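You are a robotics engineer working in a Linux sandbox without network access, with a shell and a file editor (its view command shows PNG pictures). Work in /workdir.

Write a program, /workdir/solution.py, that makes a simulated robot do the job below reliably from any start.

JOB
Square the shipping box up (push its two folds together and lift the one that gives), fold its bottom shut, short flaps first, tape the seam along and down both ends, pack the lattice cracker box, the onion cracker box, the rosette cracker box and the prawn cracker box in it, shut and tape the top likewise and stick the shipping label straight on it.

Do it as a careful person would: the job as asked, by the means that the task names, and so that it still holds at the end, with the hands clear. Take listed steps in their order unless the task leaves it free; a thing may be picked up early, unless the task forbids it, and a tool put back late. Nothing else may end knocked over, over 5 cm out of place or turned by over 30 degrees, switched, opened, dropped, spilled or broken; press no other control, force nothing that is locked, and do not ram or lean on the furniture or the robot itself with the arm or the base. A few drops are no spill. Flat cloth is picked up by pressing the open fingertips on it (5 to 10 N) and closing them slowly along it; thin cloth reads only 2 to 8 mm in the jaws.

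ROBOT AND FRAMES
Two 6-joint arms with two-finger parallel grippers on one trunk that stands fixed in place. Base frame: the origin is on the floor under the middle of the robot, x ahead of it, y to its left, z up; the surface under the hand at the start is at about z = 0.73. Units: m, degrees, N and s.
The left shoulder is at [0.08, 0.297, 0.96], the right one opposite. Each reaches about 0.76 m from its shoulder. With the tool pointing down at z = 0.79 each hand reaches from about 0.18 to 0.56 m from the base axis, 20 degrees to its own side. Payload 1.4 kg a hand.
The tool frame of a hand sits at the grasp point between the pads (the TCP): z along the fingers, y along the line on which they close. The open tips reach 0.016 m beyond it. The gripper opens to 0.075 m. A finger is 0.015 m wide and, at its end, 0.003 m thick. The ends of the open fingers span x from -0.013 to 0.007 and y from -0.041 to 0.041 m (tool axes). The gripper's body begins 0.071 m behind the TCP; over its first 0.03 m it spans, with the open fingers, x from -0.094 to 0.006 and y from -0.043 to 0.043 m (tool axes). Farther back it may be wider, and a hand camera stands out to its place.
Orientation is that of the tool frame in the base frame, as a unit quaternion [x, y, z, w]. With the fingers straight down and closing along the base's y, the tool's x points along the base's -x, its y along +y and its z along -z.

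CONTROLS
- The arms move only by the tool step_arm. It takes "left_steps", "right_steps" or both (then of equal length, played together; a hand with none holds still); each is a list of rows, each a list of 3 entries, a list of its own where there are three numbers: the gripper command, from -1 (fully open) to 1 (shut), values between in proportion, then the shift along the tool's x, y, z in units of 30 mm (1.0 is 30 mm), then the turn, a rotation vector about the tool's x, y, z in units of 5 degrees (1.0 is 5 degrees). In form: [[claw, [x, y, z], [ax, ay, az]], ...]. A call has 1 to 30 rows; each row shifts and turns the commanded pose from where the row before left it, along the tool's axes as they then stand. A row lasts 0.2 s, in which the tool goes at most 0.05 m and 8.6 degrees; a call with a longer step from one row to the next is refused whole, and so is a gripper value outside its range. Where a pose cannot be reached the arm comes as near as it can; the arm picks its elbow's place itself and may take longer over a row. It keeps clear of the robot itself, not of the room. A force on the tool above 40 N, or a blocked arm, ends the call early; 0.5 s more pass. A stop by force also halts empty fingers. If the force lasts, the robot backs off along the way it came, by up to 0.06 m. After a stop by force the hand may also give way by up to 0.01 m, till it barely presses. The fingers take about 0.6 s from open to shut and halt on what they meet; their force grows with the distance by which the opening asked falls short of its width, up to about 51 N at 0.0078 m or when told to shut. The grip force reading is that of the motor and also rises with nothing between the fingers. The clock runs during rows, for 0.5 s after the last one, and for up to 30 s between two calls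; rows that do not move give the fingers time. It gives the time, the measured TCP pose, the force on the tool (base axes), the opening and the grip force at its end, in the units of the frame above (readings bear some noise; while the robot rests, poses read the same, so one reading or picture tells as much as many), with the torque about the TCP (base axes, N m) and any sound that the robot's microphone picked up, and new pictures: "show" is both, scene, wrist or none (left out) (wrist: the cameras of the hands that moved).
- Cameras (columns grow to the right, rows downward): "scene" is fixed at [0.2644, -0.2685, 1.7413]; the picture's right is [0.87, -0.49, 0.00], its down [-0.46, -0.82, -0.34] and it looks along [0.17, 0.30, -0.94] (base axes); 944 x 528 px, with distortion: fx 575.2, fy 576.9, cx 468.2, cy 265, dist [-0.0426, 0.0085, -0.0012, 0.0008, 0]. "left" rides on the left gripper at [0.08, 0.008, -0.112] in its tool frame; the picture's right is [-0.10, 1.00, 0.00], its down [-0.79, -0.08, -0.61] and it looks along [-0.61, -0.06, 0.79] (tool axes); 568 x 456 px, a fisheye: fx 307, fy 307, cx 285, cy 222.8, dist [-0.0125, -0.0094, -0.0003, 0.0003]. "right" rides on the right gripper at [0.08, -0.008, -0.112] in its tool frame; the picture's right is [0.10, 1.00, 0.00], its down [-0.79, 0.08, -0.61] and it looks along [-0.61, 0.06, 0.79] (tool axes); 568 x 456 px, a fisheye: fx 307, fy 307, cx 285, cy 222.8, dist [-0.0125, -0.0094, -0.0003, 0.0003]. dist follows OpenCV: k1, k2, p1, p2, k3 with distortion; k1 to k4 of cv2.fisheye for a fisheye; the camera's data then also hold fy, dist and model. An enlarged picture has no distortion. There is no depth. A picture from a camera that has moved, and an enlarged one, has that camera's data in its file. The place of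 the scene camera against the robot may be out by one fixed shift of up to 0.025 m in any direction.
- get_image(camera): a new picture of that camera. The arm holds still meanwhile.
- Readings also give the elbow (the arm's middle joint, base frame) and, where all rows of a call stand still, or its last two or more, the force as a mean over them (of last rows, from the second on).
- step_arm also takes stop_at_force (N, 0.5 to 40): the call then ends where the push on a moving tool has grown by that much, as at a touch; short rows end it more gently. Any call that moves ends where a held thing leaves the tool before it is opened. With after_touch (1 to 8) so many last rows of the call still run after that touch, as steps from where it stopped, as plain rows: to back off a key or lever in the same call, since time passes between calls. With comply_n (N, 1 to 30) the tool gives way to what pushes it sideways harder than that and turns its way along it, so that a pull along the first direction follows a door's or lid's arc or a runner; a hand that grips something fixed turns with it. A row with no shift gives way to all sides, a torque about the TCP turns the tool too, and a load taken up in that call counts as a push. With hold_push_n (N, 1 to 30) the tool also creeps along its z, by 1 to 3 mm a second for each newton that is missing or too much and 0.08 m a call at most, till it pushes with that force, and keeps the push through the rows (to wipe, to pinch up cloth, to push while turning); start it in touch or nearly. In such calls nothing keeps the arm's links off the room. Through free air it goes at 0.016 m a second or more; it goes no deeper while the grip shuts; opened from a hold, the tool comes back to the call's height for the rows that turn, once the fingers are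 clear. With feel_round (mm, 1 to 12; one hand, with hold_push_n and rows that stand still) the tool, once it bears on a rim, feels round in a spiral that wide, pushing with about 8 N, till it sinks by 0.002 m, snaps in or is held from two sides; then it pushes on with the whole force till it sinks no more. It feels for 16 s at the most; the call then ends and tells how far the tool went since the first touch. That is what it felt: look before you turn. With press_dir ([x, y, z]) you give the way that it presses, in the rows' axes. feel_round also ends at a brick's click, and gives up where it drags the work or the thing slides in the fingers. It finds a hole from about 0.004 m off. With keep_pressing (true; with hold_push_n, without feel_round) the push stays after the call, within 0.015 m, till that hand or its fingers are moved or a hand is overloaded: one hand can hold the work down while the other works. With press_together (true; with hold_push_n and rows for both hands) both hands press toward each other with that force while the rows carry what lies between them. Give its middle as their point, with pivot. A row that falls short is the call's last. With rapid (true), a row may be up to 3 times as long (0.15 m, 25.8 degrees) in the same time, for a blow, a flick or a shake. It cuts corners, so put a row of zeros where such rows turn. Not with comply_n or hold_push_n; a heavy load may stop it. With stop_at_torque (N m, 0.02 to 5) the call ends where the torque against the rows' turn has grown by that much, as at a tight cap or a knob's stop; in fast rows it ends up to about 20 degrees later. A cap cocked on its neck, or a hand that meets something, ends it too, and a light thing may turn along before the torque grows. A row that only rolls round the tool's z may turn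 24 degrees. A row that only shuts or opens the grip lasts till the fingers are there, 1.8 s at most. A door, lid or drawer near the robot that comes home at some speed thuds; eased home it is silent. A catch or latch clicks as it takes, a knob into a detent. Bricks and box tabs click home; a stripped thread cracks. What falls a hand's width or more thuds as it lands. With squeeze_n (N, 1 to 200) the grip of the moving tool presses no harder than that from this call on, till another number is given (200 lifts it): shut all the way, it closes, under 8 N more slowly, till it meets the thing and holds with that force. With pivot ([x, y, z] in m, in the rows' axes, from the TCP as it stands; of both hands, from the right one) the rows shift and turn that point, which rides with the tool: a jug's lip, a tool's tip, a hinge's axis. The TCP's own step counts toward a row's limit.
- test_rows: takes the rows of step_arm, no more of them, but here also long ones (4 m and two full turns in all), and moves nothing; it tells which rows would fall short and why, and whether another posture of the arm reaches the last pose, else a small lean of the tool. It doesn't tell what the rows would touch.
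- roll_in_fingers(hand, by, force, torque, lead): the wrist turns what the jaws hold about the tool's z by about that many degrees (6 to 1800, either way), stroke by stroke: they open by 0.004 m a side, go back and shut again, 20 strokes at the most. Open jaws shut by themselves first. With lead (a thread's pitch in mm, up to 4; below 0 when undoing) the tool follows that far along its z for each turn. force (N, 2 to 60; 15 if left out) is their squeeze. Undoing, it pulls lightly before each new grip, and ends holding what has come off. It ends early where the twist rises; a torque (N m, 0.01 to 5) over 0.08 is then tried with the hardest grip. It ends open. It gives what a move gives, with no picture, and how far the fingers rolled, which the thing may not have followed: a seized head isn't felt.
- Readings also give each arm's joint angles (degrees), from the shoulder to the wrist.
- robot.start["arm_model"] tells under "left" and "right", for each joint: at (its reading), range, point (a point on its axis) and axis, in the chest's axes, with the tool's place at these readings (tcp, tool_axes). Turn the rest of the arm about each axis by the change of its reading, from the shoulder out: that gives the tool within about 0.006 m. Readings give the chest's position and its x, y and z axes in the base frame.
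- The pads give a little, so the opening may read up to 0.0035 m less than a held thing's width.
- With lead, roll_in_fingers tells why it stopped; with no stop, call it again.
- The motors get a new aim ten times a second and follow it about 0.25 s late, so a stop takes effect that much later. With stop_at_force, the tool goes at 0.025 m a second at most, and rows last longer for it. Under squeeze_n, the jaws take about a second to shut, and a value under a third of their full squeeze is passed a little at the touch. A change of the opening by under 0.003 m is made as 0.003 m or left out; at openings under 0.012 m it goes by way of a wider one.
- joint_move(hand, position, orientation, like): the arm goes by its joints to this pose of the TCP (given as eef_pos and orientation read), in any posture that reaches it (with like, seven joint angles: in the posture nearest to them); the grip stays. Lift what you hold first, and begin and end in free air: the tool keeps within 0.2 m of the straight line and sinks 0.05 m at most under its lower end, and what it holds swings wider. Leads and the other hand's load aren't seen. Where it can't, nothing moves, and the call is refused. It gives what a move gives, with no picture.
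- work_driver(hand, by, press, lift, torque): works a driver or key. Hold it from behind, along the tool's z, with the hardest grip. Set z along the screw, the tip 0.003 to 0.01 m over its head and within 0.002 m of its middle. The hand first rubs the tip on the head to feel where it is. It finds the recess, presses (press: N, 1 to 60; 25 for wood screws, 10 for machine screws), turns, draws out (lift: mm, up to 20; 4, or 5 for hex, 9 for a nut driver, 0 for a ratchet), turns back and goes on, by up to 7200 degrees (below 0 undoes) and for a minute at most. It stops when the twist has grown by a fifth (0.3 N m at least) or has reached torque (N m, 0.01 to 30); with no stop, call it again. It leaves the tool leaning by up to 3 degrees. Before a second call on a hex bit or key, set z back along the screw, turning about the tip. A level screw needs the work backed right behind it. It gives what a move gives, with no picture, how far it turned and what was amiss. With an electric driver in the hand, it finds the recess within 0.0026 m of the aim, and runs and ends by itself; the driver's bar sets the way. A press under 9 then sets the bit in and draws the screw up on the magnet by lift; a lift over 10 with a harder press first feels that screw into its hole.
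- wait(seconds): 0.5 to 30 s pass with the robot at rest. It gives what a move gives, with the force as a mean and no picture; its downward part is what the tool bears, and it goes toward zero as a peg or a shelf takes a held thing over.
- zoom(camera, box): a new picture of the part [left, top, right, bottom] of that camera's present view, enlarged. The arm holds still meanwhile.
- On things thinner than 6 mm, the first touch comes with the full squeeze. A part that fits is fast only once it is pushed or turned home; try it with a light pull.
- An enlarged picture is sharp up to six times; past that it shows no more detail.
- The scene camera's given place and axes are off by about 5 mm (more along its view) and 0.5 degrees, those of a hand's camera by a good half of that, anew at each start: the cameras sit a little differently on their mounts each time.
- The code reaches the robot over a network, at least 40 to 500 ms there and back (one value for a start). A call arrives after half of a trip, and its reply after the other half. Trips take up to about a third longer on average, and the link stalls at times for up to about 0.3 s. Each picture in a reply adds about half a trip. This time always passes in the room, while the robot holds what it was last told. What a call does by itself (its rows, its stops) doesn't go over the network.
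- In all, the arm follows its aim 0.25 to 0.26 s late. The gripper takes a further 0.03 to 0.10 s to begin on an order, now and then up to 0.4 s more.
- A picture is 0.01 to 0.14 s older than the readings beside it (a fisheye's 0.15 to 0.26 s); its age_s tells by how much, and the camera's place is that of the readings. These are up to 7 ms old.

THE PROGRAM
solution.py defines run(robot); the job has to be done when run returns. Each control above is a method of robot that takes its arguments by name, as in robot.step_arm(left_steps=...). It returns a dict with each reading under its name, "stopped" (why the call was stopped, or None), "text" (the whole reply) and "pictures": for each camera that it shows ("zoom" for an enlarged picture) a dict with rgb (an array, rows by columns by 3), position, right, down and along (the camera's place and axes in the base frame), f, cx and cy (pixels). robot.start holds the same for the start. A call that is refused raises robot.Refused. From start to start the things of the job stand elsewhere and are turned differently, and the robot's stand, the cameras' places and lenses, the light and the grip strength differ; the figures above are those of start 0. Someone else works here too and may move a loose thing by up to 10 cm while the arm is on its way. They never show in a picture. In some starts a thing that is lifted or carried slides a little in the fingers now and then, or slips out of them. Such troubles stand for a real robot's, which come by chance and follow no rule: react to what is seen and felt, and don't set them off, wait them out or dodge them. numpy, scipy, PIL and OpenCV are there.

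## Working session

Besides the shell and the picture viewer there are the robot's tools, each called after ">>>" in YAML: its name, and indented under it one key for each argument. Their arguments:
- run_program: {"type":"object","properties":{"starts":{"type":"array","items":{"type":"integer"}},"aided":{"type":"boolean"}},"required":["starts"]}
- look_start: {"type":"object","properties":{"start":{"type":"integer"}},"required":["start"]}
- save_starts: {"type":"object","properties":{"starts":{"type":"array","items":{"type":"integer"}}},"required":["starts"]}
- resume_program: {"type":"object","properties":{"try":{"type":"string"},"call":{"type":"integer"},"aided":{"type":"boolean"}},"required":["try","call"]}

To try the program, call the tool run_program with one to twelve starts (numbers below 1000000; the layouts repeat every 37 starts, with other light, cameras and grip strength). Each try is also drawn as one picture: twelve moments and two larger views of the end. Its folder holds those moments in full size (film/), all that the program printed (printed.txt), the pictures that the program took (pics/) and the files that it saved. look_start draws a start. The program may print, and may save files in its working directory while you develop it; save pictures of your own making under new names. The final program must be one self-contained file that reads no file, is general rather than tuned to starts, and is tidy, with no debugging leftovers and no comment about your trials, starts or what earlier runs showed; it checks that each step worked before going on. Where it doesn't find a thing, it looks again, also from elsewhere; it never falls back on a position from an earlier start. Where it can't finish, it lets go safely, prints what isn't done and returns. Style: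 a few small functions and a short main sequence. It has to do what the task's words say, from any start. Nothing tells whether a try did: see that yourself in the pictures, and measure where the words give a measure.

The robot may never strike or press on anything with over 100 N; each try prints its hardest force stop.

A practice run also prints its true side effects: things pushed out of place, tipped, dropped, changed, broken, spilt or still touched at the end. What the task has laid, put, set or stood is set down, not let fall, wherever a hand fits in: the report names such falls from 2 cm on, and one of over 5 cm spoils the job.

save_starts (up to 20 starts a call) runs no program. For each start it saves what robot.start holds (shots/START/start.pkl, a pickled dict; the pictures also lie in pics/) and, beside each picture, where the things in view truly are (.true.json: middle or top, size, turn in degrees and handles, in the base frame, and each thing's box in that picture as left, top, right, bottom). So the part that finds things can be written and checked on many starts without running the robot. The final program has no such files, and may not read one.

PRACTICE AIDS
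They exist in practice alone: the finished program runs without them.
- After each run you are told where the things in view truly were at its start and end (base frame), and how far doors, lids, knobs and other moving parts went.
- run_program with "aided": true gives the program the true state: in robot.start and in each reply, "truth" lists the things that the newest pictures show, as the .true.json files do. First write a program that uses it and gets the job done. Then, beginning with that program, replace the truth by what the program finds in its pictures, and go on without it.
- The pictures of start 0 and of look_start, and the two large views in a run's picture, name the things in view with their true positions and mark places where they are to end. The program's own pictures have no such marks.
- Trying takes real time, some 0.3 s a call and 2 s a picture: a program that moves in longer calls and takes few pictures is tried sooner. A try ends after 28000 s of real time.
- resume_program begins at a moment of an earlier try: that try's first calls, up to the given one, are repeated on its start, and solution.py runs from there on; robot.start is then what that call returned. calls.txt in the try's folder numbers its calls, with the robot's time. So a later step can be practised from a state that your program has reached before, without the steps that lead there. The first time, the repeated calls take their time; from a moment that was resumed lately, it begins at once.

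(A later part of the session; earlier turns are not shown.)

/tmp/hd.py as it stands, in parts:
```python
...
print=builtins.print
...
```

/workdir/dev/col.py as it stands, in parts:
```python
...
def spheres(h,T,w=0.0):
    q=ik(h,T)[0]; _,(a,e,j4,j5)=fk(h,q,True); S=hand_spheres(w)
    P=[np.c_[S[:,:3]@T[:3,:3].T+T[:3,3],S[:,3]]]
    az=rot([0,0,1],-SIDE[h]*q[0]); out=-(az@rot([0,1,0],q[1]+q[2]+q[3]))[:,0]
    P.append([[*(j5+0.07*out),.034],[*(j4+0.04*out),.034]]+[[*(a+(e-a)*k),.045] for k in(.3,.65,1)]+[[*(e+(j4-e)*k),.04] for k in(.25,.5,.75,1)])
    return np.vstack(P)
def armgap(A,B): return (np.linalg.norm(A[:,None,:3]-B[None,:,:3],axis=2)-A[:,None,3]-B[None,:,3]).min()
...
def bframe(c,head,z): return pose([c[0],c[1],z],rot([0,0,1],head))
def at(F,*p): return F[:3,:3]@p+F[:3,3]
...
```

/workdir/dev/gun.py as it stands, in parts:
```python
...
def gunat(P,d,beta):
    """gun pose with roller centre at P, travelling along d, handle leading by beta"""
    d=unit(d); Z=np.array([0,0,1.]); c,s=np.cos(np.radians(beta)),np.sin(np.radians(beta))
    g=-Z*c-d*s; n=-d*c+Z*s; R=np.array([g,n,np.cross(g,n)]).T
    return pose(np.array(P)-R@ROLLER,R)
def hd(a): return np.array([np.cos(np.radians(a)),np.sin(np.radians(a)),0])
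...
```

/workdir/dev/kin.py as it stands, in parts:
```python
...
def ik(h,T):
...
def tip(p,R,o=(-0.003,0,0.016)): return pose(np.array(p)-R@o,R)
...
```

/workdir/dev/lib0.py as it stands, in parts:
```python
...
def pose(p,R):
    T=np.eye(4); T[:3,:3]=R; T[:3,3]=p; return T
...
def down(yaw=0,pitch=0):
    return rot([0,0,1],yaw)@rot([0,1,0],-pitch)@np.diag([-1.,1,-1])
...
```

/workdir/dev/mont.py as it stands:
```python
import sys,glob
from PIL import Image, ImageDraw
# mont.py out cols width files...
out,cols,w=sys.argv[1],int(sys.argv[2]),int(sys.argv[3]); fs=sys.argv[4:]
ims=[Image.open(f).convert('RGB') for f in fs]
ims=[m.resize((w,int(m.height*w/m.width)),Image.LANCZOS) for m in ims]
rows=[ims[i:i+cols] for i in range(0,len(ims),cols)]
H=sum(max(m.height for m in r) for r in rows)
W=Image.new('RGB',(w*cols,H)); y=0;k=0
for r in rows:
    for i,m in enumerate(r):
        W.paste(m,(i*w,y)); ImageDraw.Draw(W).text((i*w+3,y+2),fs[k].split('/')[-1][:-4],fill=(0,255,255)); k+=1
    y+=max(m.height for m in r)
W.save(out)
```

```bash
cd /workdir; cat dev/col.py; cat dev/mk.sh dev/last.sh
```

```text
def hand_spheres(w=0.0):
    S=[]
    for s in(-1,1):
        y=s*(w/2+0.002)
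        S+=[(0.003,y,0.012,.004),(-0.009,y,0.012,.004),(0.002,y,-0.025,.005),(-0.045,y,-0.025,.005),(0,y,-0.055,.007),(-0.07,y,-0.052,.006)]
        S+=[(x,s*0.028,-0.086,.016) for x in(-0.079,-0.044,-0.009)]
    S+=[(-0.044,0,-0.122,.036),(-0.044,0,-0.1665,.04),(0.03,0,-0.122,.012),(0.085,0,-0.118,.022)]
    return np.array(S)
def spheres(h,T,w=0.0):
    q=ik(h,T)[0]; _,(a,e,j4,j5)=fk(h,q,True); S=hand_spheres(w)
    P=[np.c_[S[:,:3]@T[:3,:3].T+T[:3,3],S[:,3]]]
    az=rot([0,0,1],-SIDE[h]*q[0]); out=-(az@rot([0,1,0],q[1]+q[2]+q[3]))[:,0]
    P.append([[*(j5+0.07*out),.034],[*(j4+0.04*out),.034]]+[[*(a+(e-a)*k),.045] for k in(.3,.65,1)]+[[*(e+(j4-e)*k),.04] for k in(.25,.5,.75,1)])
    return np.vstack(P)
def armgap(A,B): return (np.linalg.norm(A[:,None,:3]-B[None,:,:3],axis=2)-A[:,None,3]-B[None,:,3]).min()
def boxgap(S,F,half):
    d=np.abs((S[:,:3]-F[:3,3])@F[:3,:3])-half
    return (np.linalg.norm(np.maximum(d,0),axis=1)+np.minimum(d.max(1),0)-S[:,3]).min()
def bframe(c,head,z): return pose([c[0],c[1],z],rot([0,0,1],head))
def at(F,*p): return F[:3,:3]@p+F[:3,3]
def flap_tip(B,e,half,ph,r,along,R,o):
    """B: x along the seam; e: inward direction (box axes)"""
    e=np.array(e,float); t=np.radians(ph)
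    p=-half*e+r*(np.cos(t)*Z+np.sin(t)*e)+0.002*(np.sin(t)*Z-np.cos(t)*e)+along
    return tip(at(B,*p),B[:3,:3]@R,o)
def short_pose(B,h,ph,r=0.055,fw=None):
    s=SIDE[h]; e=np.array([s,0,0.]); ln=np.interp(ph,[0,70,135],[45,40,14])
    fw=(0 if h=='left' else 20) if fw is None else fw
    z=-Z+np.tan(np.radians(ln))*e+np.tan(np.radians(fw))*np.array([0,1,0])
    return flap_tip(B,e,0.11,ph,r,np.array([0,0.02*fw/20,0]),frame(z,-e),(np.interp(ph,[30,90],[-0.013,0.007]),0,0.016))
def truebox(b,k='bottom',z=None):
    look(b); P={}
    for n in('left','right','front','back'):
        t=tr(b.r,f'shipping box {n} {k} flap')
        if t: P[n]=(np.array(t['pivot']),unit(t['axis']))
    n='back' if 'back' in P else 'front'; a=P[n][1]*[1,1,0]; a=unit(a*np.sign(a@[1,-1,0]))
    c=(P['front'][0]+P['back'][0])/2 if 'front' in P and 'back' in P else (P['left'][0]+P['right'][0])/2
    return bframe(c,np.degrees(np.arctan2(a[1],a[0])),P[n][0][2]-0.004)
def head(F): return np.degrees(np.arctan2(F[1,0],F[0,0]))
def short_pose(B,h,ph,r=0.055,fw=0,off=0.0,ln=None):
    s=SIDE[h]; e=np.array([s,0,0.]); ln=np.interp(ph,[0,90,140],[45,45,28]) if ln is None else ln
    R=rot([1,0,0],fw)@frame(-Z+np.tan(np.radians(ln))*e,-e)
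    return flap_tip(B,e,0.11,ph,r,np.array([0,off,0]),R,(np.interp(ph,[30,90],[-0.013,0.007]),0,0.016))
def anchor_pose(B,h,side=-1,psi=40,along=0.06):
    s=SIDE[h]; e=np.array([s,0,0.]); R=frame(-Z+np.tan(np.radians(psi))*e,-e)
    return pose(at(B,-s*along,side*0.082,0.064),B[:3,:3]@R)
def hinge(b,n,k='bottom'):
    t=tr(b.r,f'shipping box {n} {k} flap'); a=unit(np.array(t['axis'])*[1,1,0]); return np.array(t['pivot']),a*np.sign(a@[1,-1,0])
def nearframe(b):
    look(b); p,a=hinge(b,'front'); return bframe(p+0.082*np.cross(Z,a),np.degrees(np.arctan2(a[1],a[0])),0.908)
def squeeze_short(b,B,F=4.5,show=(),w=0.06,top=140):
    def S(ph,f,r=None):
        o={}
        for h in('left','right'):
            e=SIDE[h]*B[:3,0]; t=np.radians(ph)
            T=short_pose(B,h,ph,np.interp(ph,[0,60,140],[0.066,0.062,0.055]))
            o[h]=push(h,T,f*(np.cos(t)*e-np.sin(t)*Z))
        return o
    def out(P,d,z): return {h:sh(T,-d*SIDE[h]*B[:3,0]+z*Z) for h,T in P.items()}
    g=gap2grip(w); jgo(b,**out(S(0,0),0.05,0.05),gl=g,gr=g); b.go(**out(S(0,0),0.03,0))
    for ph,f in((0,0),(5,F),(20,F),(35,F),(50,F),(70,F),(90,F),(115,F),(top,F)):
        b.go(**S(ph,f),v=0.01,**({'show':'scene'} if ph in show else {})); rep3(b,ph)
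    P=[S(110,0),S(80,0),S(50,0),out(S(30,0),0.04,0.03)]
    b.go(**{h:[p[h] for p in P] for h in P[0]},v=0.015,show='scene'); rep3(b,'back')
def square(b,B,over=137):
    A=anchor_pose(B,'left')
    def wp(th,z):
        t=np.radians(th); return tip(at(B,0.112+0.125*np.cos(t),-0.08+0.125*np.sin(t),z-0.025),B[:3,:3]@rot([0,0,1],-8)@frame([-np.tan(np.radians(60)),0,-1],[1,0,0]),(-0.013,0,0.016))
    W=sh(wp(50,0.025),0.05*B[:3,0]); jgo(b,left=up(A,0.025),right=sh(W,0.06*Z),gr=1)
    b.go(right=[W]+[wp(th,0.025) for th in(60,90,110,125,over)],v=0.015,show='scene'); rep3(b,'over')
    b.go(right=[wp(th,0.025) for th in(115,95,70)],v=0.015); rep3(b,'back')
    b.go(right=[wp(th,0.025) for th in(80,93)],v=0.01); rep3(b,'sq')
    b.go(left=up(A,-0.005),right=wp(93,0),v=0.01); rep3(b,'down')
    b.go(gl=-0.5,hold=2); b.go(left=sh(A,0.07*Z-0.06*B[:3,0]),right=sh(b.cmd['right'],0.05*B[:3,0]))
def midframe(b,k='bottom',z=0.908):
    look(b); l,r=hinge(b,'left',k)[0],hinge(b,'right',k)[0]; d=r-l
    return bframe((l+r)/2,np.degrees(np.arctan2(d[1],d[0])),z)
def lag(b,h,cap=12.):
    """joint offset between command and arm, limited to that of a push of cap newtons"""
    q=joints(b.r,h); d=ik(h,b.cmd[h])[0]-ik(h,b.T(h))[0]
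    e=np.linalg.norm(b.cmd[h][:3,3]-b.T(h)[:3,3]); return d*min(1,cap/300/max(e,1e-6))
def off(h,T,d): return fk(h,ik(h,T)[0]+d)
def track(b,cap=12.,**kw):
    a={h:off(h,kw.pop(h),lag(b,h,cap)) for h in('left','right') if h in kw}
    return b.go(**a,**kw)
def err(b,P): return ' '.join(f'{h[0]}{((b.T(h)[:3,3]-T[:3,3])*1000).round().astype(int)}' for h,T in P.items())
def square(b,B,over=137):
    A=anchor_pose(B,'left'); U=up(A,0.025)
    def wp(th,z):
        t=np.radians(th); return tip(at(B,0.112+0.125*np.cos(t),-0.08+0.125*np.sin(t),z-0.025),B[:3,:3]@rot([0,0,1],-8)@frame([-np.tan(np.radians(60)),0,-1],[1,0,0]),(-0.013,0,0.016))
    W=sh(wp(50,0.025),0.05*B[:3,0]); jgo(b,left=U,right=sh(W,0.02*Z),gr=1)
    b.go(right=[W]+[wp(th,0.025) for th in(60,90,110)],v=0.015)
    for th in(125,over): track(b,left=U,right=wp(th,0.025),v=0.015); rep3(b,th)
    b.go(left=[U]*3,right=[wp(th,0.025) for th in(115,95,70)],v=0.015); rep3(b,'back')
    b.go(right=wp(85,0.025),v=0.01); track(b,left=U,right=wp(91,0.025)); rep3(b,'sq')
    b.go(left=up(b.cmd['left'],-0.03),right=up(b.cmd['right'],-0.025),v=0.01); rep3(b,'down')
    b.go(right=sh(b.cmd['right'],0.05*B[:3,0])); b.go(gl=-0.7,hold=2); b.go(left=sh(b.T('left'),0.07*Z-0.06*B[:3,0]))
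def squeeze_short(b,B,show=(),w=0.06,top=140):
    S=lambda ph: {h:short_pose(B,h,ph,np.interp(ph,[0,60,140],[0.064,0.062,0.055]),fw=np.interp(ph,[0,90],[10,0])) for h in('left','right')}
    def out(P,d,z): return {h:sh(T,-d*SIDE[h]*B[:3,0]+z*Z) for h,T in P.items()}
    g=gap2grip(w); jgo(b,**out(S(0),0.04,0.01),gl=g,gr=g); b.go(**out(S(0),0.015,0))
    for ph in(0,12,24,36,50,65,80,100,120,top):
        track(b,**S(ph),v=0.01,**({'show':'scene'} if ph in show else {})); rep3(b,f'{ph} {err(b,S(ph))}')
    P=[S(110),S(80),S(50),out(S(30),0.04,0.02)]
    b.go(**{h:[p[h] for p in P] for h in P[0]},v=0.015,show='scene'); rep3(b,'back')
def two_pose(B,h,ph,side=-1):
    return short_pose(B,h,ph,np.interp(ph,[0,60,140],[0.060,0.064,0.055]),off=side*np.interp(ph,[45,80],[0.022,0]),fw=np.interp(ph,[45,90],[12,4]),ln=np.interp(ph,[0,60,100,140],[28,38,38,28]))
def fold_short(b,B,h,A,show=(),top=140):
    o='left' if h=='right' else 'right'; e=SIDE[h]*B[:3,0]
    S=lambda ph: two_pose(B,h,ph)
    jgo(b,**{h:sh(S(0),-0.09*e),'g'+h[0]:gap2grip(0.062)}); b.go(**{h:sh(S(0),-0.02*e)},v=0.015)
    for ph in(0,10,20,32,45,60,75,90,115,top):
        P={h:S(ph),o:A}; track(b,**P,v=0.01,**({'show':'scene'} if ph in show else {})); rep3(b,f'{ph} {err(b,P)}')
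    b.go(**{h:[S(110),S(80),S(50),sh(S(30),-0.05*e+0.01*Z)],o:[A]*4},v=0.015,show='scene'); rep3(b,'back')
def far_pose(B,ph,r=0.06,along=-0.07,yaw=15,pit=50):
    return flap_tip(B,[0,-1,0],0.082,ph,r,np.array([along,0,0.004]),down(yaw,pit),(0.005,0,0.016))
def near_pose(B,ph,along=-0.02):
    ln=np.interp(ph,[0,60],[22,42])
    return flap_tip(B,[0,1,0],0.082,ph,np.interp(ph,[0,50],[0.055,0.06]),np.array([along,0,0.004]),down(90,ln),(np.interp(ph,[30,90],[-0.013,0.007]),0,0.016))
def hold_pose(B,z=0.0,along=-0.07,pit=45):
    return tip(at(B,along,0,0.008+z),B[:3,:3]@down(0,pit),(0.007,0,0.016))
def rep4(b,tag,hs=('left','right')):
    s=boxstate(b.r).replace('None','-'); import re
    print(f'{tag} t={b.r["time"]:.0f}',' '.join(f'{h[0]}F{np.round(b.r[h+"_contact_force"]).astype(int)}' for h in hs),re.sub(r'(?<=\d)\.\d(?=[,\] ])','',s[s.find('yaw'):s.find(' top')]).replace('(l,r,f,b)',''),s[4:s.find('yaw')])
def fold_short(b,B,h,A,show=(),top=152):
    o='left' if h=='right' else 'right'; e=SIDE[h]*B[:3,0]
    S=lambda ph: two_pose(B,h,ph)
    jgo(b,**{h:sh(S(0),-0.09*e),'g'+h[0]:gap2grip(0.062)}); b.go(**{h:sh(S(0),-0.02*e)},v=0.015)
    for ph in(0,15,30,45,60,75,95,120,top):
        P={h:S(ph),o:A}; track(b,cap=12 if ph<70 else 4,**P,v=0.01,**({'show':'scene'} if ph in show else {}))
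        if ph in(45,75,top): rep4(b,f'{ph} {err(b,P)}')
    b.go(**{h:[S(110),S(80),S(50),sh(S(30),-0.05*e+0.01*Z)],o:[A]*4},v=0.015,show='scene'); rep4(b,'back')
def swap(b):
    B=nearframe(b); a=B[:3,0]
    A=anchor_pose(B,'right',along=0.07); b.go(right=[sh(A,0.05*Z+0.04*a),A],gr=-0.6,v=0.02); track(b,right=A); b.go(gr=1,hold=2); print(b.r['right_grip_width'])
    b.go(gl=-0.6,hold=2); b.go(left=sh(b.cmd['left'],0.055*Z-0.05*a)); b.go(left=sh(two_pose(B,'left',0),-0.07*a+0.04*Z)); rep4(b,'swap')
def fold_long(b,B):
    a,c=B[:3,0],B[:3,1]
    L=lambda ph: far_pose(B,ph,r=np.interp(ph,[60,115],[0.06,0.055]),along=-0.04,yaw=np.interp(ph,[-20,45],[18,8]),pit=np.interp(ph,[60,115],[58,45])); R=lambda ph: near_pose(B,ph,-0.005)
    b.go(gr=-0.6,hold=2)
    b.go(left=[sh(L(-15),-0.08*a+0.03*Z),L(-15)],right=[sh(b.cmd['right'],0.055*Z+0.04*a),sh(R(0),-0.04*c+0.05*Z)],gl=1,v=0.02)
    b.go(right=sh(R(0),-0.02*c),gr=-0.9)
    for f,n in((0,0),(12,12),(25,25),(40,40),(60,40),(80,40),(100,40),(120,40),(80,40),(45,40),(40,60),(40,80),(40,100),(40,120),(40,80),(30,40),(-5,0)):
        P=dict(left=L(f),right=R(n)); track(b,cap=8 if max(f,n)<70 else 4,**P,v=0.01,**({'show':'scene'} if (f,n) in((40,40),(120,40),(40,120),(-5,0)) else {})); rep4(b,f'{f},{n} {err(b,P)}')
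def servo(b,cap=12.,tol=0.005,n=3,show=None,**P):
    kw={k:P.pop(k) for k in list(P) if k not in('left','right')}
    for k in range(n):
        track(b,cap=cap,**P,**{'v':0.012,**kw})
        if max(np.linalg.norm(b.T(h)[:3,3]-T[:3,3]) for h,T in P.items())<tol: break
    if show: look(b,show)
    return k
def two_pose(B,h,ph,side=-1):
    I=lambda x,y: np.interp(ph,x,y)
    return short_pose(B,h,ph,I([0,40,90,150],[0.062,0.067,0.062,0.058]),off=side*I([45,80],[0.022,0]),fw=I([45,90],[12,4]),ln=I([0,60,100,140],[28,38,38,28]))
def fold_short(b,B,h,A,show=(),top=150):
    o='left' if h=='right' else 'right'; e=SIDE[h]*B[:3,0]
    S=lambda ph: two_pose(B,h,ph)
    jgo(b,**{h:sh(S(0),-0.09*e),'g'+h[0]:gap2grip(0.062)}); b.go(**{h:sh(S(0),-0.02*e)},v=0.015)
    for ph in(0,15,30,45,60,80,105,130,top):
        P={h:S(ph),o:A}; k=servo(b,cap=12 if ph<70 else 7,**P,show='scene' if ph in show else None)
        if ph in(30,45,60,top): rep4(b,f'{ph} {k} {err(b,P)}')
    b.go(**{h:[S(110),S(80),S(50),sh(S(30),-0.05*e+0.01*Z)],o:[A]*4},v=0.015,show='scene'); rep4(b,'back')
def fold_long(b,B):
    a,c=B[:3,0],B[:3,1]
    L=lambda ph: far_pose(B,ph,r=np.interp(ph,[60,115],[0.064,0.058]),along=-0.04,yaw=np.interp(ph,[-20,45],[18,8]),pit=np.interp(ph,[60,115],[58,45])); R=lambda ph: near_pose(B,ph,-0.005)
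    b.go(gr=-0.6,hold=2); U=sh(b.cmd['right'],0.05*Z+0.03*a)
    b.go(right=U,v=0.02); jgo(b,left=sh(L(-20),-0.08*a+0.03*Z),right=sh(R(0),-0.05*c+0.05*Z),gl=1)
    b.go(left=L(-20),right=sh(R(0),-0.025*c),gr=-0.9,show='scene'); rep4(b,'ready')
    for f,n in((0,0),(15,15),(30,30),(45,45),(70,40),(95,40),(120,40),(80,40),(40,40),(40,70),(40,95),(40,120),(40,80),(30,40),(-5,0)):
        P=dict(left=L(f),right=R(n)); k=servo(b,cap=10,n=3 if max(f,n)>=45 or f==n else 1,**P,show='scene' if (f,n) in((45,45),(120,40),(40,120),(-5,0)) else None); rep4(b,f'{f},{n} {k} {err(b,P)}')
        if np.linalg.norm(b.T('left')[:3,3]-P['left'][:3,3])>0.03: return
def two_pose(B,h,ph,side=-1):
    I=lambda x,y: np.interp(ph,x,y)
    return short_pose(B,h,ph,I([0,40,90,150],[0.062,0.067,0.062,0.058]),off=I([45,80,140],[side*0.022,0,0.012]),fw=I([45,90,140],[12,6,12]),ln=I([0,60,100,140,165],[28,38,38,24,10]))
def fold_short(b,B,h,A,show=(),top=165):
    o='left' if h=='right' else 'right'; e=SIDE[h]*B[:3,0]
    S=lambda ph: two_pose(B,h,ph)
    jgo(b,**{h:sh(S(0),-0.09*e),'g'+h[0]:gap2grip(0.062)}); b.go(**{h:sh(S(0),-0.02*e)},v=0.015)
    for ph in(0,15,30,45,60,80,110,140,top):
        P={h:S(ph),o:A}; k=servo(b,cap=12 if ph<70 else 8,n=3 if ph in(15,30,45,top) else 1,**P,show='scene' if ph in show else None)
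        if ph in(45,top): rep4(b,f'{ph} {k} {err(b,P)}')
    b.go(**{h:[S(140),S(110),S(80),S(50),sh(S(30),-0.05*e+0.01*Z)],o:[A]*5},v=0.02,show='scene'); rep4(b,'back')
def fold_long(b,B):
    a,c=B[:3,0],B[:3,1]
    L=lambda ph: far_pose(B,ph,r=0.062,along=-0.04,yaw=np.interp(ph,[-20,45],[18,8]),pit=np.interp(ph,[45,95],[58,45])); R=lambda ph: near_pose(B,ph,-0.005)
    b.go(gr=-0.6,hold=2); U=sh(b.cmd['right'],0.05*Z+0.03*a)
    b.go(right=U,v=0.02); jgo(b,left=sh(L(-25),-0.08*a+0.03*Z),right=sh(R(0),-0.05*c+0.05*Z),gl=1)
    b.go(left=L(-25),right=sh(R(0),-0.025*c),gr=-0.9,show='scene'); rep4(b,'ready')
    for f,n in((0,0),(15,15),(30,30),(45,45),(70,40),(95,40),(60,40),(40,70),(40,95),(30,50),(-5,0)):
        P=dict(left=L(f),right=R(n)); k=servo(b,cap=12,n=3 if 95 in(f,n) or f==n else 1,**P,show='scene' if (f,n) in((45,45),(95,40),(40,95),(-5,0)) else None); rep4(b,f'{f},{n} {k} {err(b,P)}')
        if np.linalg.norm(b.T('left')[:3,3]-P['left'][:3,3])>0.03: return
def fold_short(b,B,h,A,show=(),top=166):
    o='left' if h=='right' else 'right'; e=SIDE[h]*B[:3,0]
    S=lambda ph: two_pose(B,h,ph)
    jgo(b,**{h:sh(S(0),-0.09*e),'g'+h[0]:gap2grip(0.062)}); b.go(**{h:sh(S(0),-0.02*e)},v=0.015)
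    for ph in(0,15,30,45,60,80):
        P={h:S(ph),o:A}; k=servo(b,cap=12 if ph<70 else 8,n=3 if ph in(15,30,45) else 1,**P)
    b.go(**{h:[S(110),push(h,S(140),-2*e),push(h,S(top),-4*e)],o:[A,push(o,A,2*e),push(o,A,4*e)]},v=0.012); rep4(b,f'ff {err(b,{h:S(top),o:A})}')
    for k in range(5):
        P={h:sh(S(top),(b.T(o)[:3,3]-A[:3,3])*[1,1,0]),o:A}; e1=(b.T(h)[:3,3]-P[h][:3,3])@e
        if e1<0.002: break
        track(b,cap=14,**P); rep4(b,f'{k} {e1:.3f} {err(b,P)}')
    b.go(**{h:[S(140),S(110),S(80),S(50),sh(S(30),-0.05*e+0.01*Z)],o:[A]*5},v=0.02,show='scene'); rep4(b,'back')
def fold_long(b,B):
    a,c=B[:3,0],B[:3,1]
    L=lambda ph: far_pose(B,ph,r=0.062,along=-0.025,yaw=np.interp(ph,[-20,45],[16,5]),pit=np.interp(ph,[45,95],[60,52])); R=lambda ph: near_pose(B,ph,-0.015)
    b.go(gr=-0.6,hold=2); U=sh(b.cmd['right'],0.05*Z+0.03*a)
    b.go(right=U,v=0.02); jgo(b,left=sh(L(-25),-0.08*a+0.03*Z),right=sh(R(0),-0.05*c+0.05*Z),gl=1)
    b.go(left=L(-25),right=sh(R(0),-0.025*c),gr=-1,show='scene'); rep4(b,'ready')
    for f,n in((0,0),(15,15),(30,30),(45,45),(70,35),(95,35),(60,35),(35,70),(35,95),(30,50),(-5,0)):
        P=dict(left=L(f),right=R(n)); k=servo(b,cap=12,n=3 if 95 in(f,n) or f==n else 1,**P,show='scene' if (f,n) in((45,45),(95,35),(35,95),(-5,0)) else None); rep4(b,f'{f},{n} {k} {err(b,P)}')
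        if np.linalg.norm(b.T('left')[:3,3]-P['left'][:3,3])>0.03: return

def unwedge(b,B,A):
    e=-B[:3,0]; W=up(two_pose(B,'right',0),-0.075)
    b.go(right=[sh(W,-0.03*e),W,push('right',W,5*e)],left=[A,A,push('left',A,-4*e)],v=0.012,hold=2,show='scene'); rep4(b,'pushed')
    b.go(right=[sh(W,-0.03*e),sh(W,-0.05*e+0.08*Z)],left=[A,A],v=0.02,show='scene'); rep4(b,'unwedged')
def panels(B,l=0,r=0,n=0,f=0):
    o=[(B@pose([0,0,-0.047],np.eye(3)),np.array([0.112,0.082,0.05]))]
    for ph,e,half,w,z in((l,[1,0,0],0.11,0.076,0),(r,[-1,0,0],0.11,0.076,0),(n,[0,1,0],0.082,0.107,0.004),(f,[0,-1,0],0.082,0.107,0.004)):
        e=np.array(e,float); t=np.radians(ph); u=np.cos(t)*Z+np.sin(t)*e
        o.append((B@pose(-half*e+z*Z+0.04*u,frame(u,np.cross(Z,e))),np.array([w,0.002,0.04])))
    return o
def bodygap(h,T,w,pan):
    S=spheres(h,T,w); keep=[i for i in range(len(S)) if i not in(0,1,2,3,9,10,11,12)]
    return round(1000*min(boxgap(S[keep],F,hf) for F,hf in pan))
def long_poses(B,ph):
    I=lambda x,y: np.interp(ph,x,y)
    L=far_pose(B,ph,r=I([0,45],[0.06,0.052]),along=I([35,75],[-0.03,-0.06]),yaw=I([-20,45],[24,8]),pit=I([0,60],[52,50]))
    R=flap_tip(B,[0,1,0],0.082,ph,I([0,45],[0.056,0.052]),np.array([I([35,75],[-0.02,0.03]),0,0.004]),down(90,I([0,60],[22,42])),(I([30,90],[-0.013,0.007]),0,0.016))
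    return dict(left=L,right=R)
def fold_long(b,B):
    a,c=B[:3,0],B[:3,1]; S=lambda ph: long_poses(B,ph); L=S(-25)['left']; R=S(0)['right']
    b.go(gr=-0.2,hold=2); U=sh(b.cmd['right'],0.05*Z+0.03*a)
    b.go(right=U,v=0.02,show='scene'); rep4(b,'off'); jgo(b,left=sh(L,-0.06*a+0.05*Z),right=sh(R,-0.05*c+0.05*Z),gl=1)
    b.go(left=L,right=sh(R,-0.025*c),gr=-1,show='scene'); rep4(b,'ready')
    for ph in(0,15,28,40,52,64,78,94):
        P=S(ph); k=servo(b,cap=14,n=3,**P,show='scene' if ph in(40,94) else None); rep4(b,f'{ph} {k} {err(b,P)}')
    P=[S(70),S(45),S(20)]
    b.go(**{h:[p[h] for p in P]+[up(P[-1][h],0.04)] for h in SIDE},v=0.015,show='scene'); rep4(b,'rest')
class Hyb:
    """position target with a push along F; sideways errors are integrated, along F the target follows the surface"""
    def __init__(s,h,pt=np.zeros(3),load=None): s.h=h; s.d=np.zeros(3); s.pt=np.array(pt,float); s.load=load
    def cmd(s,T,F):
        s.T,s.F=T,np.array(F,float); U=sh(T,s.d); L=[(s.F,at(U,*s.pt))]
        if s.load is not None: L.append((s.load[0]*Z,at(U,*s.load[1])))
        return pushes(s.h,U,L)
    def update(s,b,gain=0.8):
        e=at(s.T,*s.pt)-at(b.T(s.h),*s.pt); s.e=e
        if np.linalg.norm(s.F)>0.5:
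            n=unit(s.F); s.d=s.d-(s.d@n)*n+gain*(e-(e@n)*n)-np.clip(e@n,-0.012,0.012)*n
        else: s.d=s.d+gain*e
        return e
#!/bin/bash
# usage: mk.sh lib exp
cd /workdir; cat "$@" > solution.py; python3 -c "import ast;ast.parse(open('solution.py').read())"
#!/bin/bash
# last.sh [n pics] [cols] [width] [pattern]: log + montage of the latest run
cd /workdir; d=$(ls -d runs/* | tail -1); echo $d; cut -c1-${W:-200} $d/log.txt | tail -${L:-70}; grep -i -A6 "traceback" $d/printed.txt | head -20
python3 dev/mont.py pics/a.png ${2:-3} ${3:-520} $(ls $d/pics/*${4:-}.png | tail -${1:-3})
```

>>> resume_program:
  try: "053_start25"
  call: 173
  aided: true

```text
start 25: the program ran to its end; ended at 381 s after 29 calls; force stops 0; side effects: none; picture: runs/057_start25/film.png
truly, at the start (base frame, m): shipping box middle [0.487, -0.078, 0.732], turned -96.0 degrees; lattice cracker box middle [0.438, 0.198, 0.749], turned -59.0 degrees; shipping box inside top [0.443, -0.074, 0.813], turned -96.0 degrees; onion cracker box middle [0.428, 0.38, 0.749], turned -116.0 degrees; rosette cracker box middle [0.608, 0.143, 0.749], turned 148.0 degrees; prawn cracker box middle [0.547, 0.274, 0.749], turned -74.0 degrees; shipping label middle [0.665, 0.283, 0.805], turned -54.0 degrees; shipping box left bottom flap middle [0.403, -0.04, 0.738], turned to 0.0 degrees (shut 90.0, open 0.0); shipping box front bottom flap middle [0.396, -0.069, 0.732], turned to 0.0 degrees (shut 90.0, open 0.0); shipping box back bottom flap middle [0.381, -0.229, 0.741], turned to 0.0 degrees (shut 90.0, open 0.0); shipping box left wall middle [0.49, -0.048, 0.738], turned to 2.0 degrees (shut 90.0, open 0.0); shipping box back wall middle [0.472, -0.238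, 0.741], turned to 178.0 degrees (shut 90.0, open 0.0); label feeder middle [0.686, 0.298, 0.767], turned -54.0 degrees; shipping box left top flap middle [0.577, -0.057, 0.738], turned to 0.0 degrees (shut 90.0, open 0.0); shipping box front top flap middle [0.578, -0.087, 0.732], turned to 0.0 degrees (shut 90.0, open 0.0); shipping box back top flap middle [0.562, -0.247, 0.741], turned to 0.0 degrees (shut 90.0, open 0.0)
truly, at the end (base frame, m): shipping box middle [0.395, -0.15, 0.861], turned -70.0 degrees; lattice cracker box middle [0.438, 0.198, 0.749], turned -59.0 degrees; shipping box inside top [0.471, -0.122, 0.906], turned -70.0 degrees; onion cracker box middle [0.428, 0.38, 0.749], turned -116.0 degrees; rosette cracker box middle [0.612, 0.147, 0.749], turned 149.0 degrees; prawn cracker box middle [0.547, 0.274, 0.749], turned -74.0 degrees; shipping label middle [0.665, 0.283, 0.805], turned -54.0 degrees; shipping box right wall middle [0.511, -0.231, 0.861], turned to 87.6 degrees (shut 90.0, open 0.0); red tape gun middle [0.49, -0.382, 0.759], turned 58.0 degrees; shipping box right bottom flap middle [0.498, -0.192, 0.906], turned to 93.6 degrees (shut 90.0, open 0.0); shipping box right top flap middle [0.51, -0.23, 0.774], turned to 0.6 degrees (shut 90.0, open 0.0); shipping box front bottom flap middle [0.433, -0.136, 0.912], turned to 90.3 degrees (shut 90.0, open 0.0); shipping box back bottom flap middle [0.512, -0.115, 0.912], turned to 90.2 degrees (shut 90.0, open 0.0); shipping box front top flap middle [0.395, -0.15, 0.77], turned to 1.2 degrees (shut 90.0, open 0.0); shipping box back wall middle [0.551, -0.101, 0.861], turned to 92.4 degrees (shut 90.0, open 0.0); shipping box back top flap middle [0.551, -0.1, 0.77], turned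 to -0.6 degrees (shut 90.0, open 0.0)
truly, parts that move: shipping box left bottom flap turns from 90 (shut) to 0 (open) degrees: 0 at the start, 0 to 91.6 on the way, 91.5 at the end; shipping box front bottom flap turns from 90 (shut) to 0 (open) degrees: 0 at the start, 0 to 90.4 on the way, 90.3 at the end; shipping box back bottom flap turns from 90 (shut) to 0 (open) degrees: 0 at the start, 0 to 90.4 on the way, 90.2 at the end; shipping box left wall turns from 90 (shut) to 0 (open) degrees: 2 at the start, 2 to 87.6 on the way, 87.6 at the end; shipping box back wall turns from 90 (shut) to 0 (open) degrees: 178 at the start, 92.4 to 178 on the way, 92.4 at the end; shipping box left top flap turns from 90 (shut) to 0 (open) degrees: 0 at the start, -1.1 to 0 on the way, -1 at the end; shipping box front top flap turns from 90 (shut) to 0 (open) degrees: 0 at the start, 0 to 1.2 on the way, 1.2 at the end; shipping box back top flap turns from 90 (shut) to 0 (open) degrees: 0 at the start, -2.5 to 0 on the way, -0.6 at the end
```

```bash
cd /workdir; W=220 dev/last.sh 12 4 400; ls runs/057_start25/pics
```

```text
runs/057_start25
['stopped', 'text', 'time', 'chest position', 'chest axes', 'heard', 'truth', 'pictures', 'arm_model']
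0.0,0.012 [ 7. -3. 10.] ['heard: rip'] t=305 rF[2 0 3] yaw -72 tilt 90 wall 87 bot [91, 93, 90, 90] [0.383, -0.116, 0.861] 
off [ 7. -3. 10.] [] t=309 rF[1 0 4] yaw -72 tilt 90 wall 87 bot [91, 93, 90, 90] [0.383, -0.116, 0.861] 
-0.035,0.012 [-39.  -6.  12.] ['heard: rip'] t=316 rF[ 0  0 -3] yaw -72 tilt 90 wall 87 bot [91, 93, 90, 90] [0.383, -0.116, 0.861] 
-0.07,0.012 [-70.  -6.  12.] [] t=319 rF[-1 -2 -4] yaw -72 tilt 90 wall 87 bot [91, 93, 90, 90] [0.383, -0.116, 0.861] 
-0.1,0.012 [-97.  -4.  11.] ['heard: snap, rip'] t=322 rF[-2 -4  0] yaw -72 tilt 90 wall 87 bot [91, 93, 90, 90] [0.383, -0.115, 0.862] 
-0.135,0.02 [-136.   -2.   25.] [] t=324 rF[ 0  0 -5] yaw -72 tilt 90 wall 87 bot [91, -, 90, 90] [0.384, -0.116, 0.861] 
-0.13,-0.005 [-136.   -2.    1.] [] t=326 rF[ 1  1 -3] yaw -72 tilt 90 wall 87 bot [91, 93, 90, 90] [0.384, -0.116, 0.861] 
-0.118,-0.01 [-120.   -6.  -20.] [] t=327 rF[ 0  4 -4] yaw -72 tilt 90 wall 87 bot [91, 93, 90, 90] [0.384, -0.117, 0.861] 
-0.113,-0.025 [-117.   -4.  -28.] [] t=328 rF[ 2  2 -3] yaw -72 tilt 90 wall 87 bot [91, 93, 90, 90] [0.385, -0.12, 0.861] 
-0.108,-0.04 [-111.   -4.  -39.] [] t=330 rF[ 0  2 -4] yaw -71 tilt 90 wall 87 bot [91, 93, 90, 90] [0.387, -0.127, 0.861] 
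-0.103,-0.058 [-105.   -3.  -50.] [] t=332 rF[ 0  1 -3] yaw -71 tilt 90 wall 87 bot [91, 93, 90, 90] [0.388, -0.133, 0.861] 
-0.103,-0.058 [-107.    5.  -53.] [] t=335 rF[ 2  4 -4] yaw -70 tilt 90 wall 87 bot [91, 93, 90, 90] [0.394, -0.148, 0.861] 
-0.16,-0.02 [-152.   -5.  -20.] [] t=337 rF[-2 -3 -4] yaw -70 tilt 90 wall 87 bot [91, 93, 90, 90] [0.395, -0.15, 0.861] 
-0.16,0.06 [-160.   -6.   49.] ['heard: snap'] t=340 rF[-1  0 -6] yaw -70 tilt 90 wall 87 bot [91, 93, 90, 90] [0.395, -0.15, 0.861] 
0.2,0.08 [203. -10.  78.] [] t=351 rF[-3  1 -6] yaw -70 tilt 90 wall 87 bot [91, 93, 90, 90] [0.395, -0.15, 0.861] 
219_scene.json
219_scene.png
220_scene.json
220_scene.png
221_scene.json
221_scene.png
222_scene.json
222_scene.png
223_scene.json
223_scene.png
225_scene.json
225_scene.png
226_scene.json
226_scene.png
227_scene.json
227_scene.png
228_scene.json
228_scene.png
229_scene.json
229_scene.png
230_scene.json
230_scene.png
231_scene.json
231_scene.png
232_scene.json
232_scene.png
233_scene.json
233_scene.png
234_scene.json
234_scene.png
235_scene.json
235_scene.png
236_scene.json
236_scene.png
237_left.json
237_left.png
239_scene.json
239_scene.png
240_zoom.json
240_zoom.png
249_right.json
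249_right.png
```

View /workdir/pics/a.png

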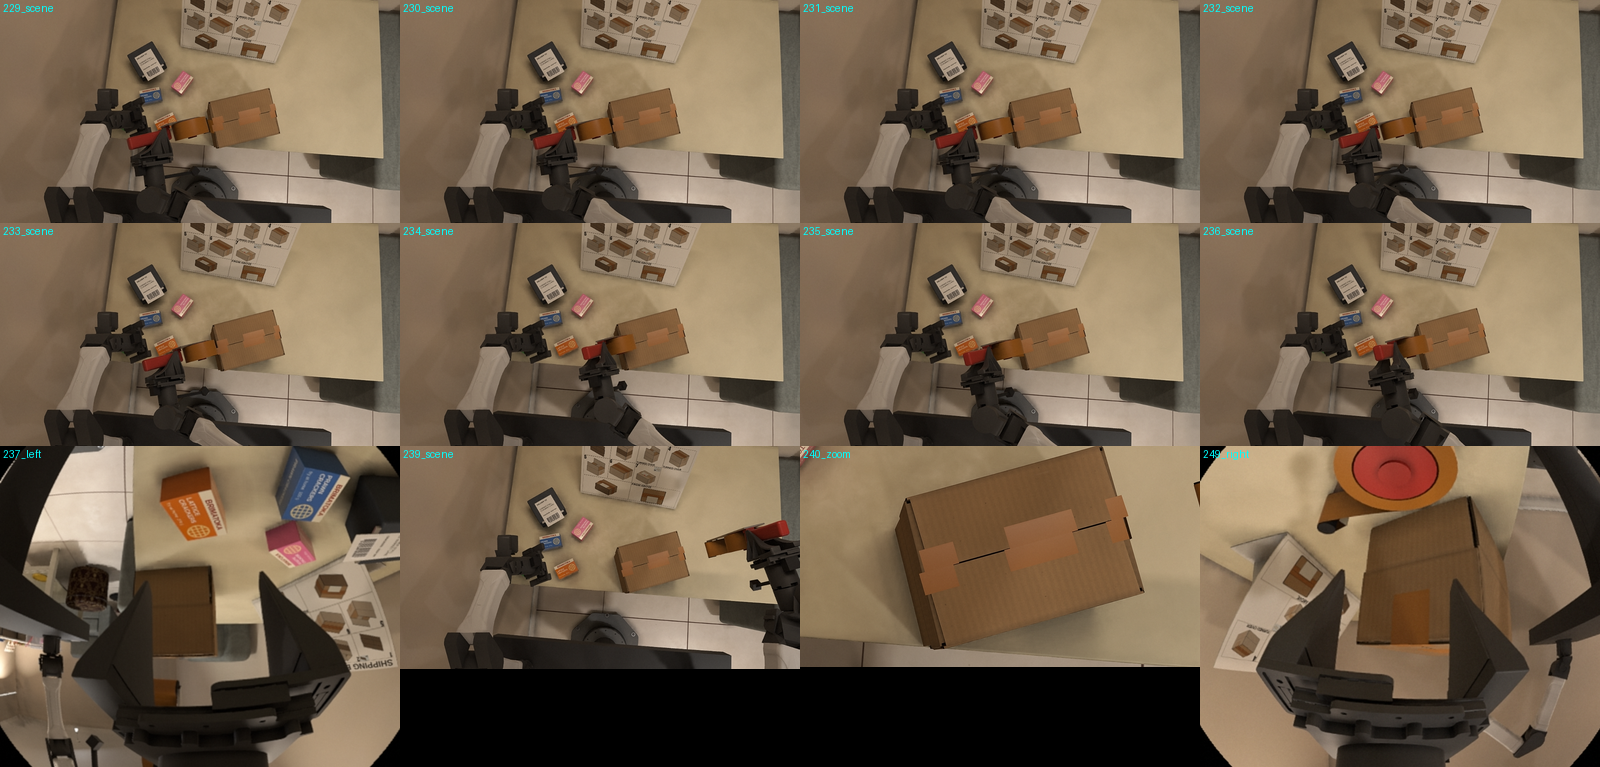

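```bash
cd /workdir; python3 dev/mont.py pics/a.png 3 620 runs/057_start25/pics/240_zoom.png runs/057_start25/pics/249_right.png runs/057_start25/pics/237_left.png; grep -i -n "heard\|rip\|snap" runs/05[1-7]_start25/calls.txt | head -30; tail -5 runs/057_start25/calls.txt; cat dev/e24.py dev/e25.py dev/e26.py | head -80
```

```text
198 369.0 s step_arm
199 370.7 s step_arm
200 377.6 s step_arm
201 380.4 s step_arm
202 380.7 s get_image
def run(robot):
    b=Bot(robot,'038_start25'); A=anchor_pose(bframe((0.468,-0.03),-96,0.908),'left'); b.go(left=[up(b.cmd['left'],0.02),up(A,0.02),up(A,-0.003)])
    B=nearframe(b); print(B[:3,3],head(B))
    fold_short(b,B,'right',b.T('left'),show=(20,45,90,140))
    for k in(5,15): b.r=robot.wait(seconds=k); look(b); rep3(b,'wait',[])
def run(robot):
    b=Bot(robot,'043_start25'); B=nearframe(b); a,c=B[:3,0],B[:3,1]
    A=anchor_pose(B,'right',along=0.07); b.go(right=[sh(A,0.05*Z+0.04*a),A],gr=-0.6,v=0.02); track(b,right=A); b.go(gr=1,hold=2); print(b.r['right_grip_width'])
    b.go(gl=-0.6,hold=2); b.go(left=sh(b.cmd['left'],0.055*Z-0.05*a)); b.go(left=sh(two_pose(B,'left',0),-0.07*a+0.04*Z)); rep3(b,'swap')
    B=nearframe(b); A=b.T('right'); fold_short(b,B,'left',A,show=(45,),top=150)
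    B=nearframe(b); a,c=B[:3,0],B[:3,1]
    b.go(left=[sh(far_pose(B,-25),-0.07*a+0.01*Z),far_pose(B,-25)],gl=1,v=0.02)
    for ph in(0,15,30,45,60,75,90,100):
        P=dict(left=far_pose(B,ph),right=A); track(b,**P,v=0.01,**({'show':'scene'} if ph in(45,100) else {})); rep3(b,f'far {ph} {err(b,P)}')
    b.go(left=[far_pose(B,ph) for ph in(70,40,10)],right=[A]*3,v=0.02); rep3(b,'farback')
    B=nearframe(b); a,c=B[:3,0],B[:3,1]
    K=tip(at(B,-0.04,0.086,-0.02),B[:3,:3]@down(5,55),(0,0,0.016))
    b.go(left=[sh(K,0.02*c+0.05*Z),sh(K,0.012*c)],gr=-0.6,v=0.02); track(b,left=K)
    b.go(right=[sh(A,0.055*Z+0.04*a),sh(near_pose(B,0),-0.05*c+0.05*Z),sh(near_pose(B,0),-0.025*c)],gr=-0.9)
    for ph in(0,15,30,45,60,75,90,100):
        P=dict(right=near_pose(B,ph),left=K); track(b,**P,v=0.01,**({'show':'scene'} if ph in(45,100) else {})); rep3(b,f'near {ph} {err(b,P)}')
    b.go(right=[near_pose(B,70),near_pose(B,40),sh(near_pose(B,20),-0.03*c+0.03*Z)],left=[K,sh(K,0.02*c),sh(K,0.03*c+0.08*Z)],v=0.02)
    jgo(b,right=pose([0.25,-0.35,1.0],down(0,20))); B=nearframe(b); rep3(b,'roof')
    b.go(left=hold_pose(B,0.08),gl=-0.9)
    for z in(0.05,0.03,0.012,0,-0.01):
        P=dict(left=hold_pose(B,z)); track(b,**P,v=0.01); rep3(b,f'hold {z} {err(b,P)}',['left'])
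    look(b)
def run(robot):
    b=Bot(robot,'049_start25')
    fold_long(b,nearframe(b))
    jgo(b,right=pose([0.25,-0.38,1.0],down(0,20))); B=nearframe(b); rep4(b,'roof')
    b.go(left=hold_pose(B,0.085),gl=-1); track(b,left=hold_pose(B,0.075),show='both')
    for z in(0.05,0.03,0.012,-0.002):
        P=dict(left=hold_pose(B,z)); servo(b,cap=16,**P,show='scene'); rep4(b,f'hold {z} {err(b,P)}',['left'])
    look(b,'left'); look(b,'right'); print(others(b.r))
```

View /workdir/pics/a.png

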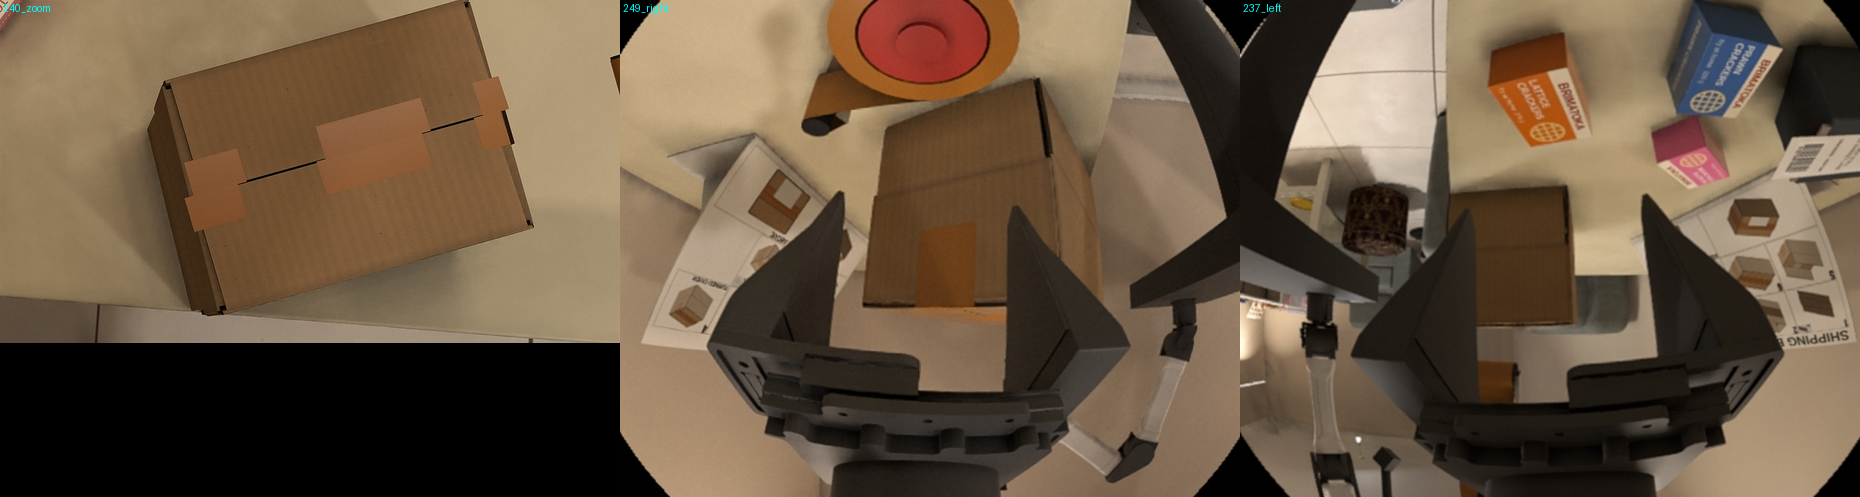

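```bash
cd /workdir
cat /tmp/hd.py; cat > /tmp/t5.py <<'E'
exec(open('/tmp/hd.py').read())
import itertools
GS=np.array([[-0.05,0,0,.02],[-0.015,0,0,.02],[0.02,0,0,.02],[0.055,0,0,.02],[0.1225,0.022,0,.05],[0.19,-0.02,0,.03],[0.225,-0.03,0,.028]])
def gs(G): return np.c_[GS[:,:3]@G[:3,:3].T+G[:3,3],GS[:,3]]
def evalA(c,hdg,z,pit):
    B=bframe(c,hdg,z); a=B[:3,0]; H=pose([0.04,0,-0.004],down(180,-pit))
    path=[(0.124,-0.06,-20),(0.11,0.012,-10),(0,0.012,15),(-0.1,0.012,45),(-0.124,0,50),(-0.124,-0.06,50),(-0.128,-0.06,33)]
    Gs=[gunat(at(B,x,0,zz),-a,be) for x,zz,be in path]
    m=min(ik('right',G@H)[1] for G in Gs)
    if m<5: return m,None
    R=np.vstack([np.vstack([spheres('right',G@H,0.02),gs(G)]) for G in Gs[3:]])
    best=(-1,)
    for al in(-0.07,-0.02,0.04):
      p=at(B,al,0.06,0); az=np.degrees(np.arctan2(p[1]-0.3,p[0]-0.06))
      for dy in(-60,-40,-20,0):
        for pt in(35,50,65):
            T=tip(p,down(az+dy,pt),(0.007,0,0.016)); ml=ik('left',T)[1]
            if ml<6: continue
            g=armgap(spheres('left',T),R)
            if g>best[0]: best=(round(g,3),al,dy,pt,round(ml))
    return m,best
for z in(0.917,0.837):
  o=[]
  for cx,cy,hdg,pit in itertools.product((0.40,0.45,0.5),(-0.25,-0.18,-0.11,-0.04),(-20,-35,-50,-65),(0,15,30)):
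    m,b=evalA((cx,cy),hdg,z,pit)
    if b and b[0]>0: o.append((min(b[0]*400,m),cx,cy,hdg,pit,round(m),b))
  print(z); 
  for x in sorted(o)[::-1][:10]: print(x)
E
time python3 /tmp/t5.py 2>&1 | sed 's/np.float64//g' | tail -30
```

```text
import os; os.chdir('/tmp')
exec(''.join(open('/workdir/dev/'+f).read()+'\n' for f in('lib0.py','kin.py','gun.py','steps.py','col.py')))
print=builtins.print
def mg(h,T): return round(ik(h,T)[1])
0.917
((23.59952531655344), 0.45, -0.11, -35, 15, 24, ((0.085), 0.04, -60, 65, 12))
((22.886740017148668), 0.4, -0.11, -35, 15, 23, ((0.097), 0.04, -60, 65, 27))
((22.400000000000002), 0.4, -0.04, -35, 30, 25, ((0.056), 0.04, -40, 65, 42))
((22.400000000000002), 0.4, -0.04, -35, 15, 30, ((0.056), 0.04, -40, 65, 42))
((22.400000000000002), 0.4, -0.04, -35, 0, 26, ((0.056), 0.04, -40, 65, 42))
((21.336953892711847), 0.4, -0.04, -20, 15, 21, ((0.107), 0.04, -60, 65, 26))
((19.651890902508057), 0.5, -0.11, -35, 0, 20, ((0.063), 0.04, -40, 65, 34))
((18.8), 0.45, -0.04, -35, 15, 30, ((0.047), -0.02, -60, 65, 26))
((18.8), 0.45, -0.04, -35, 0, 26, ((0.047), -0.02, -60, 65, 26))
((18.4), 0.4, -0.18, -50, 30, 27, ((0.046), -0.02, -60, 65, 27))
0.837
((30.43135331508215), 0.4, -0.11, -35, 30, 30, ((0.097), 0.04, -60, 65, 27))
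((24.8), 0.4, -0.04, -35, 30, 33, ((0.062), 0.04, -40, 65, 42))
((24.8), 0.4, -0.04, -35, 15, 30, ((0.062), 0.04, -40, 65, 42))
((21.27601779408019), 0.4, -0.25, -50, 30, 21, ((0.066), 0.04, -40, 65, 14))
((20.8), 0.45, -0.04, -35, 15, 30, ((0.052), 0.04, -40, 65, 43))
((19.6), 0.4, -0.18, -50, 30, 27, ((0.049), 0.04, -40, 65, 44))
((18.69469752647774), 0.45, -0.11, -35, 15, 19, ((0.087), 0.04, -60, 65, 25))
((17.661737137491258), 0.4, -0.18, -50, 15, 18, ((0.049), 0.04, -40, 65, 44))
((17.520439631609122), 0.4, -0.18, -35, 30, 18, ((0.103), 0.04, -60, 65, 17))
((17.2), 0.5, -0.04, -35, 15, 24, ((0.043), -0.02, -60, 65, 27))
real	0m2.304s
user	0m2.391s
sys	0m0.045s
```

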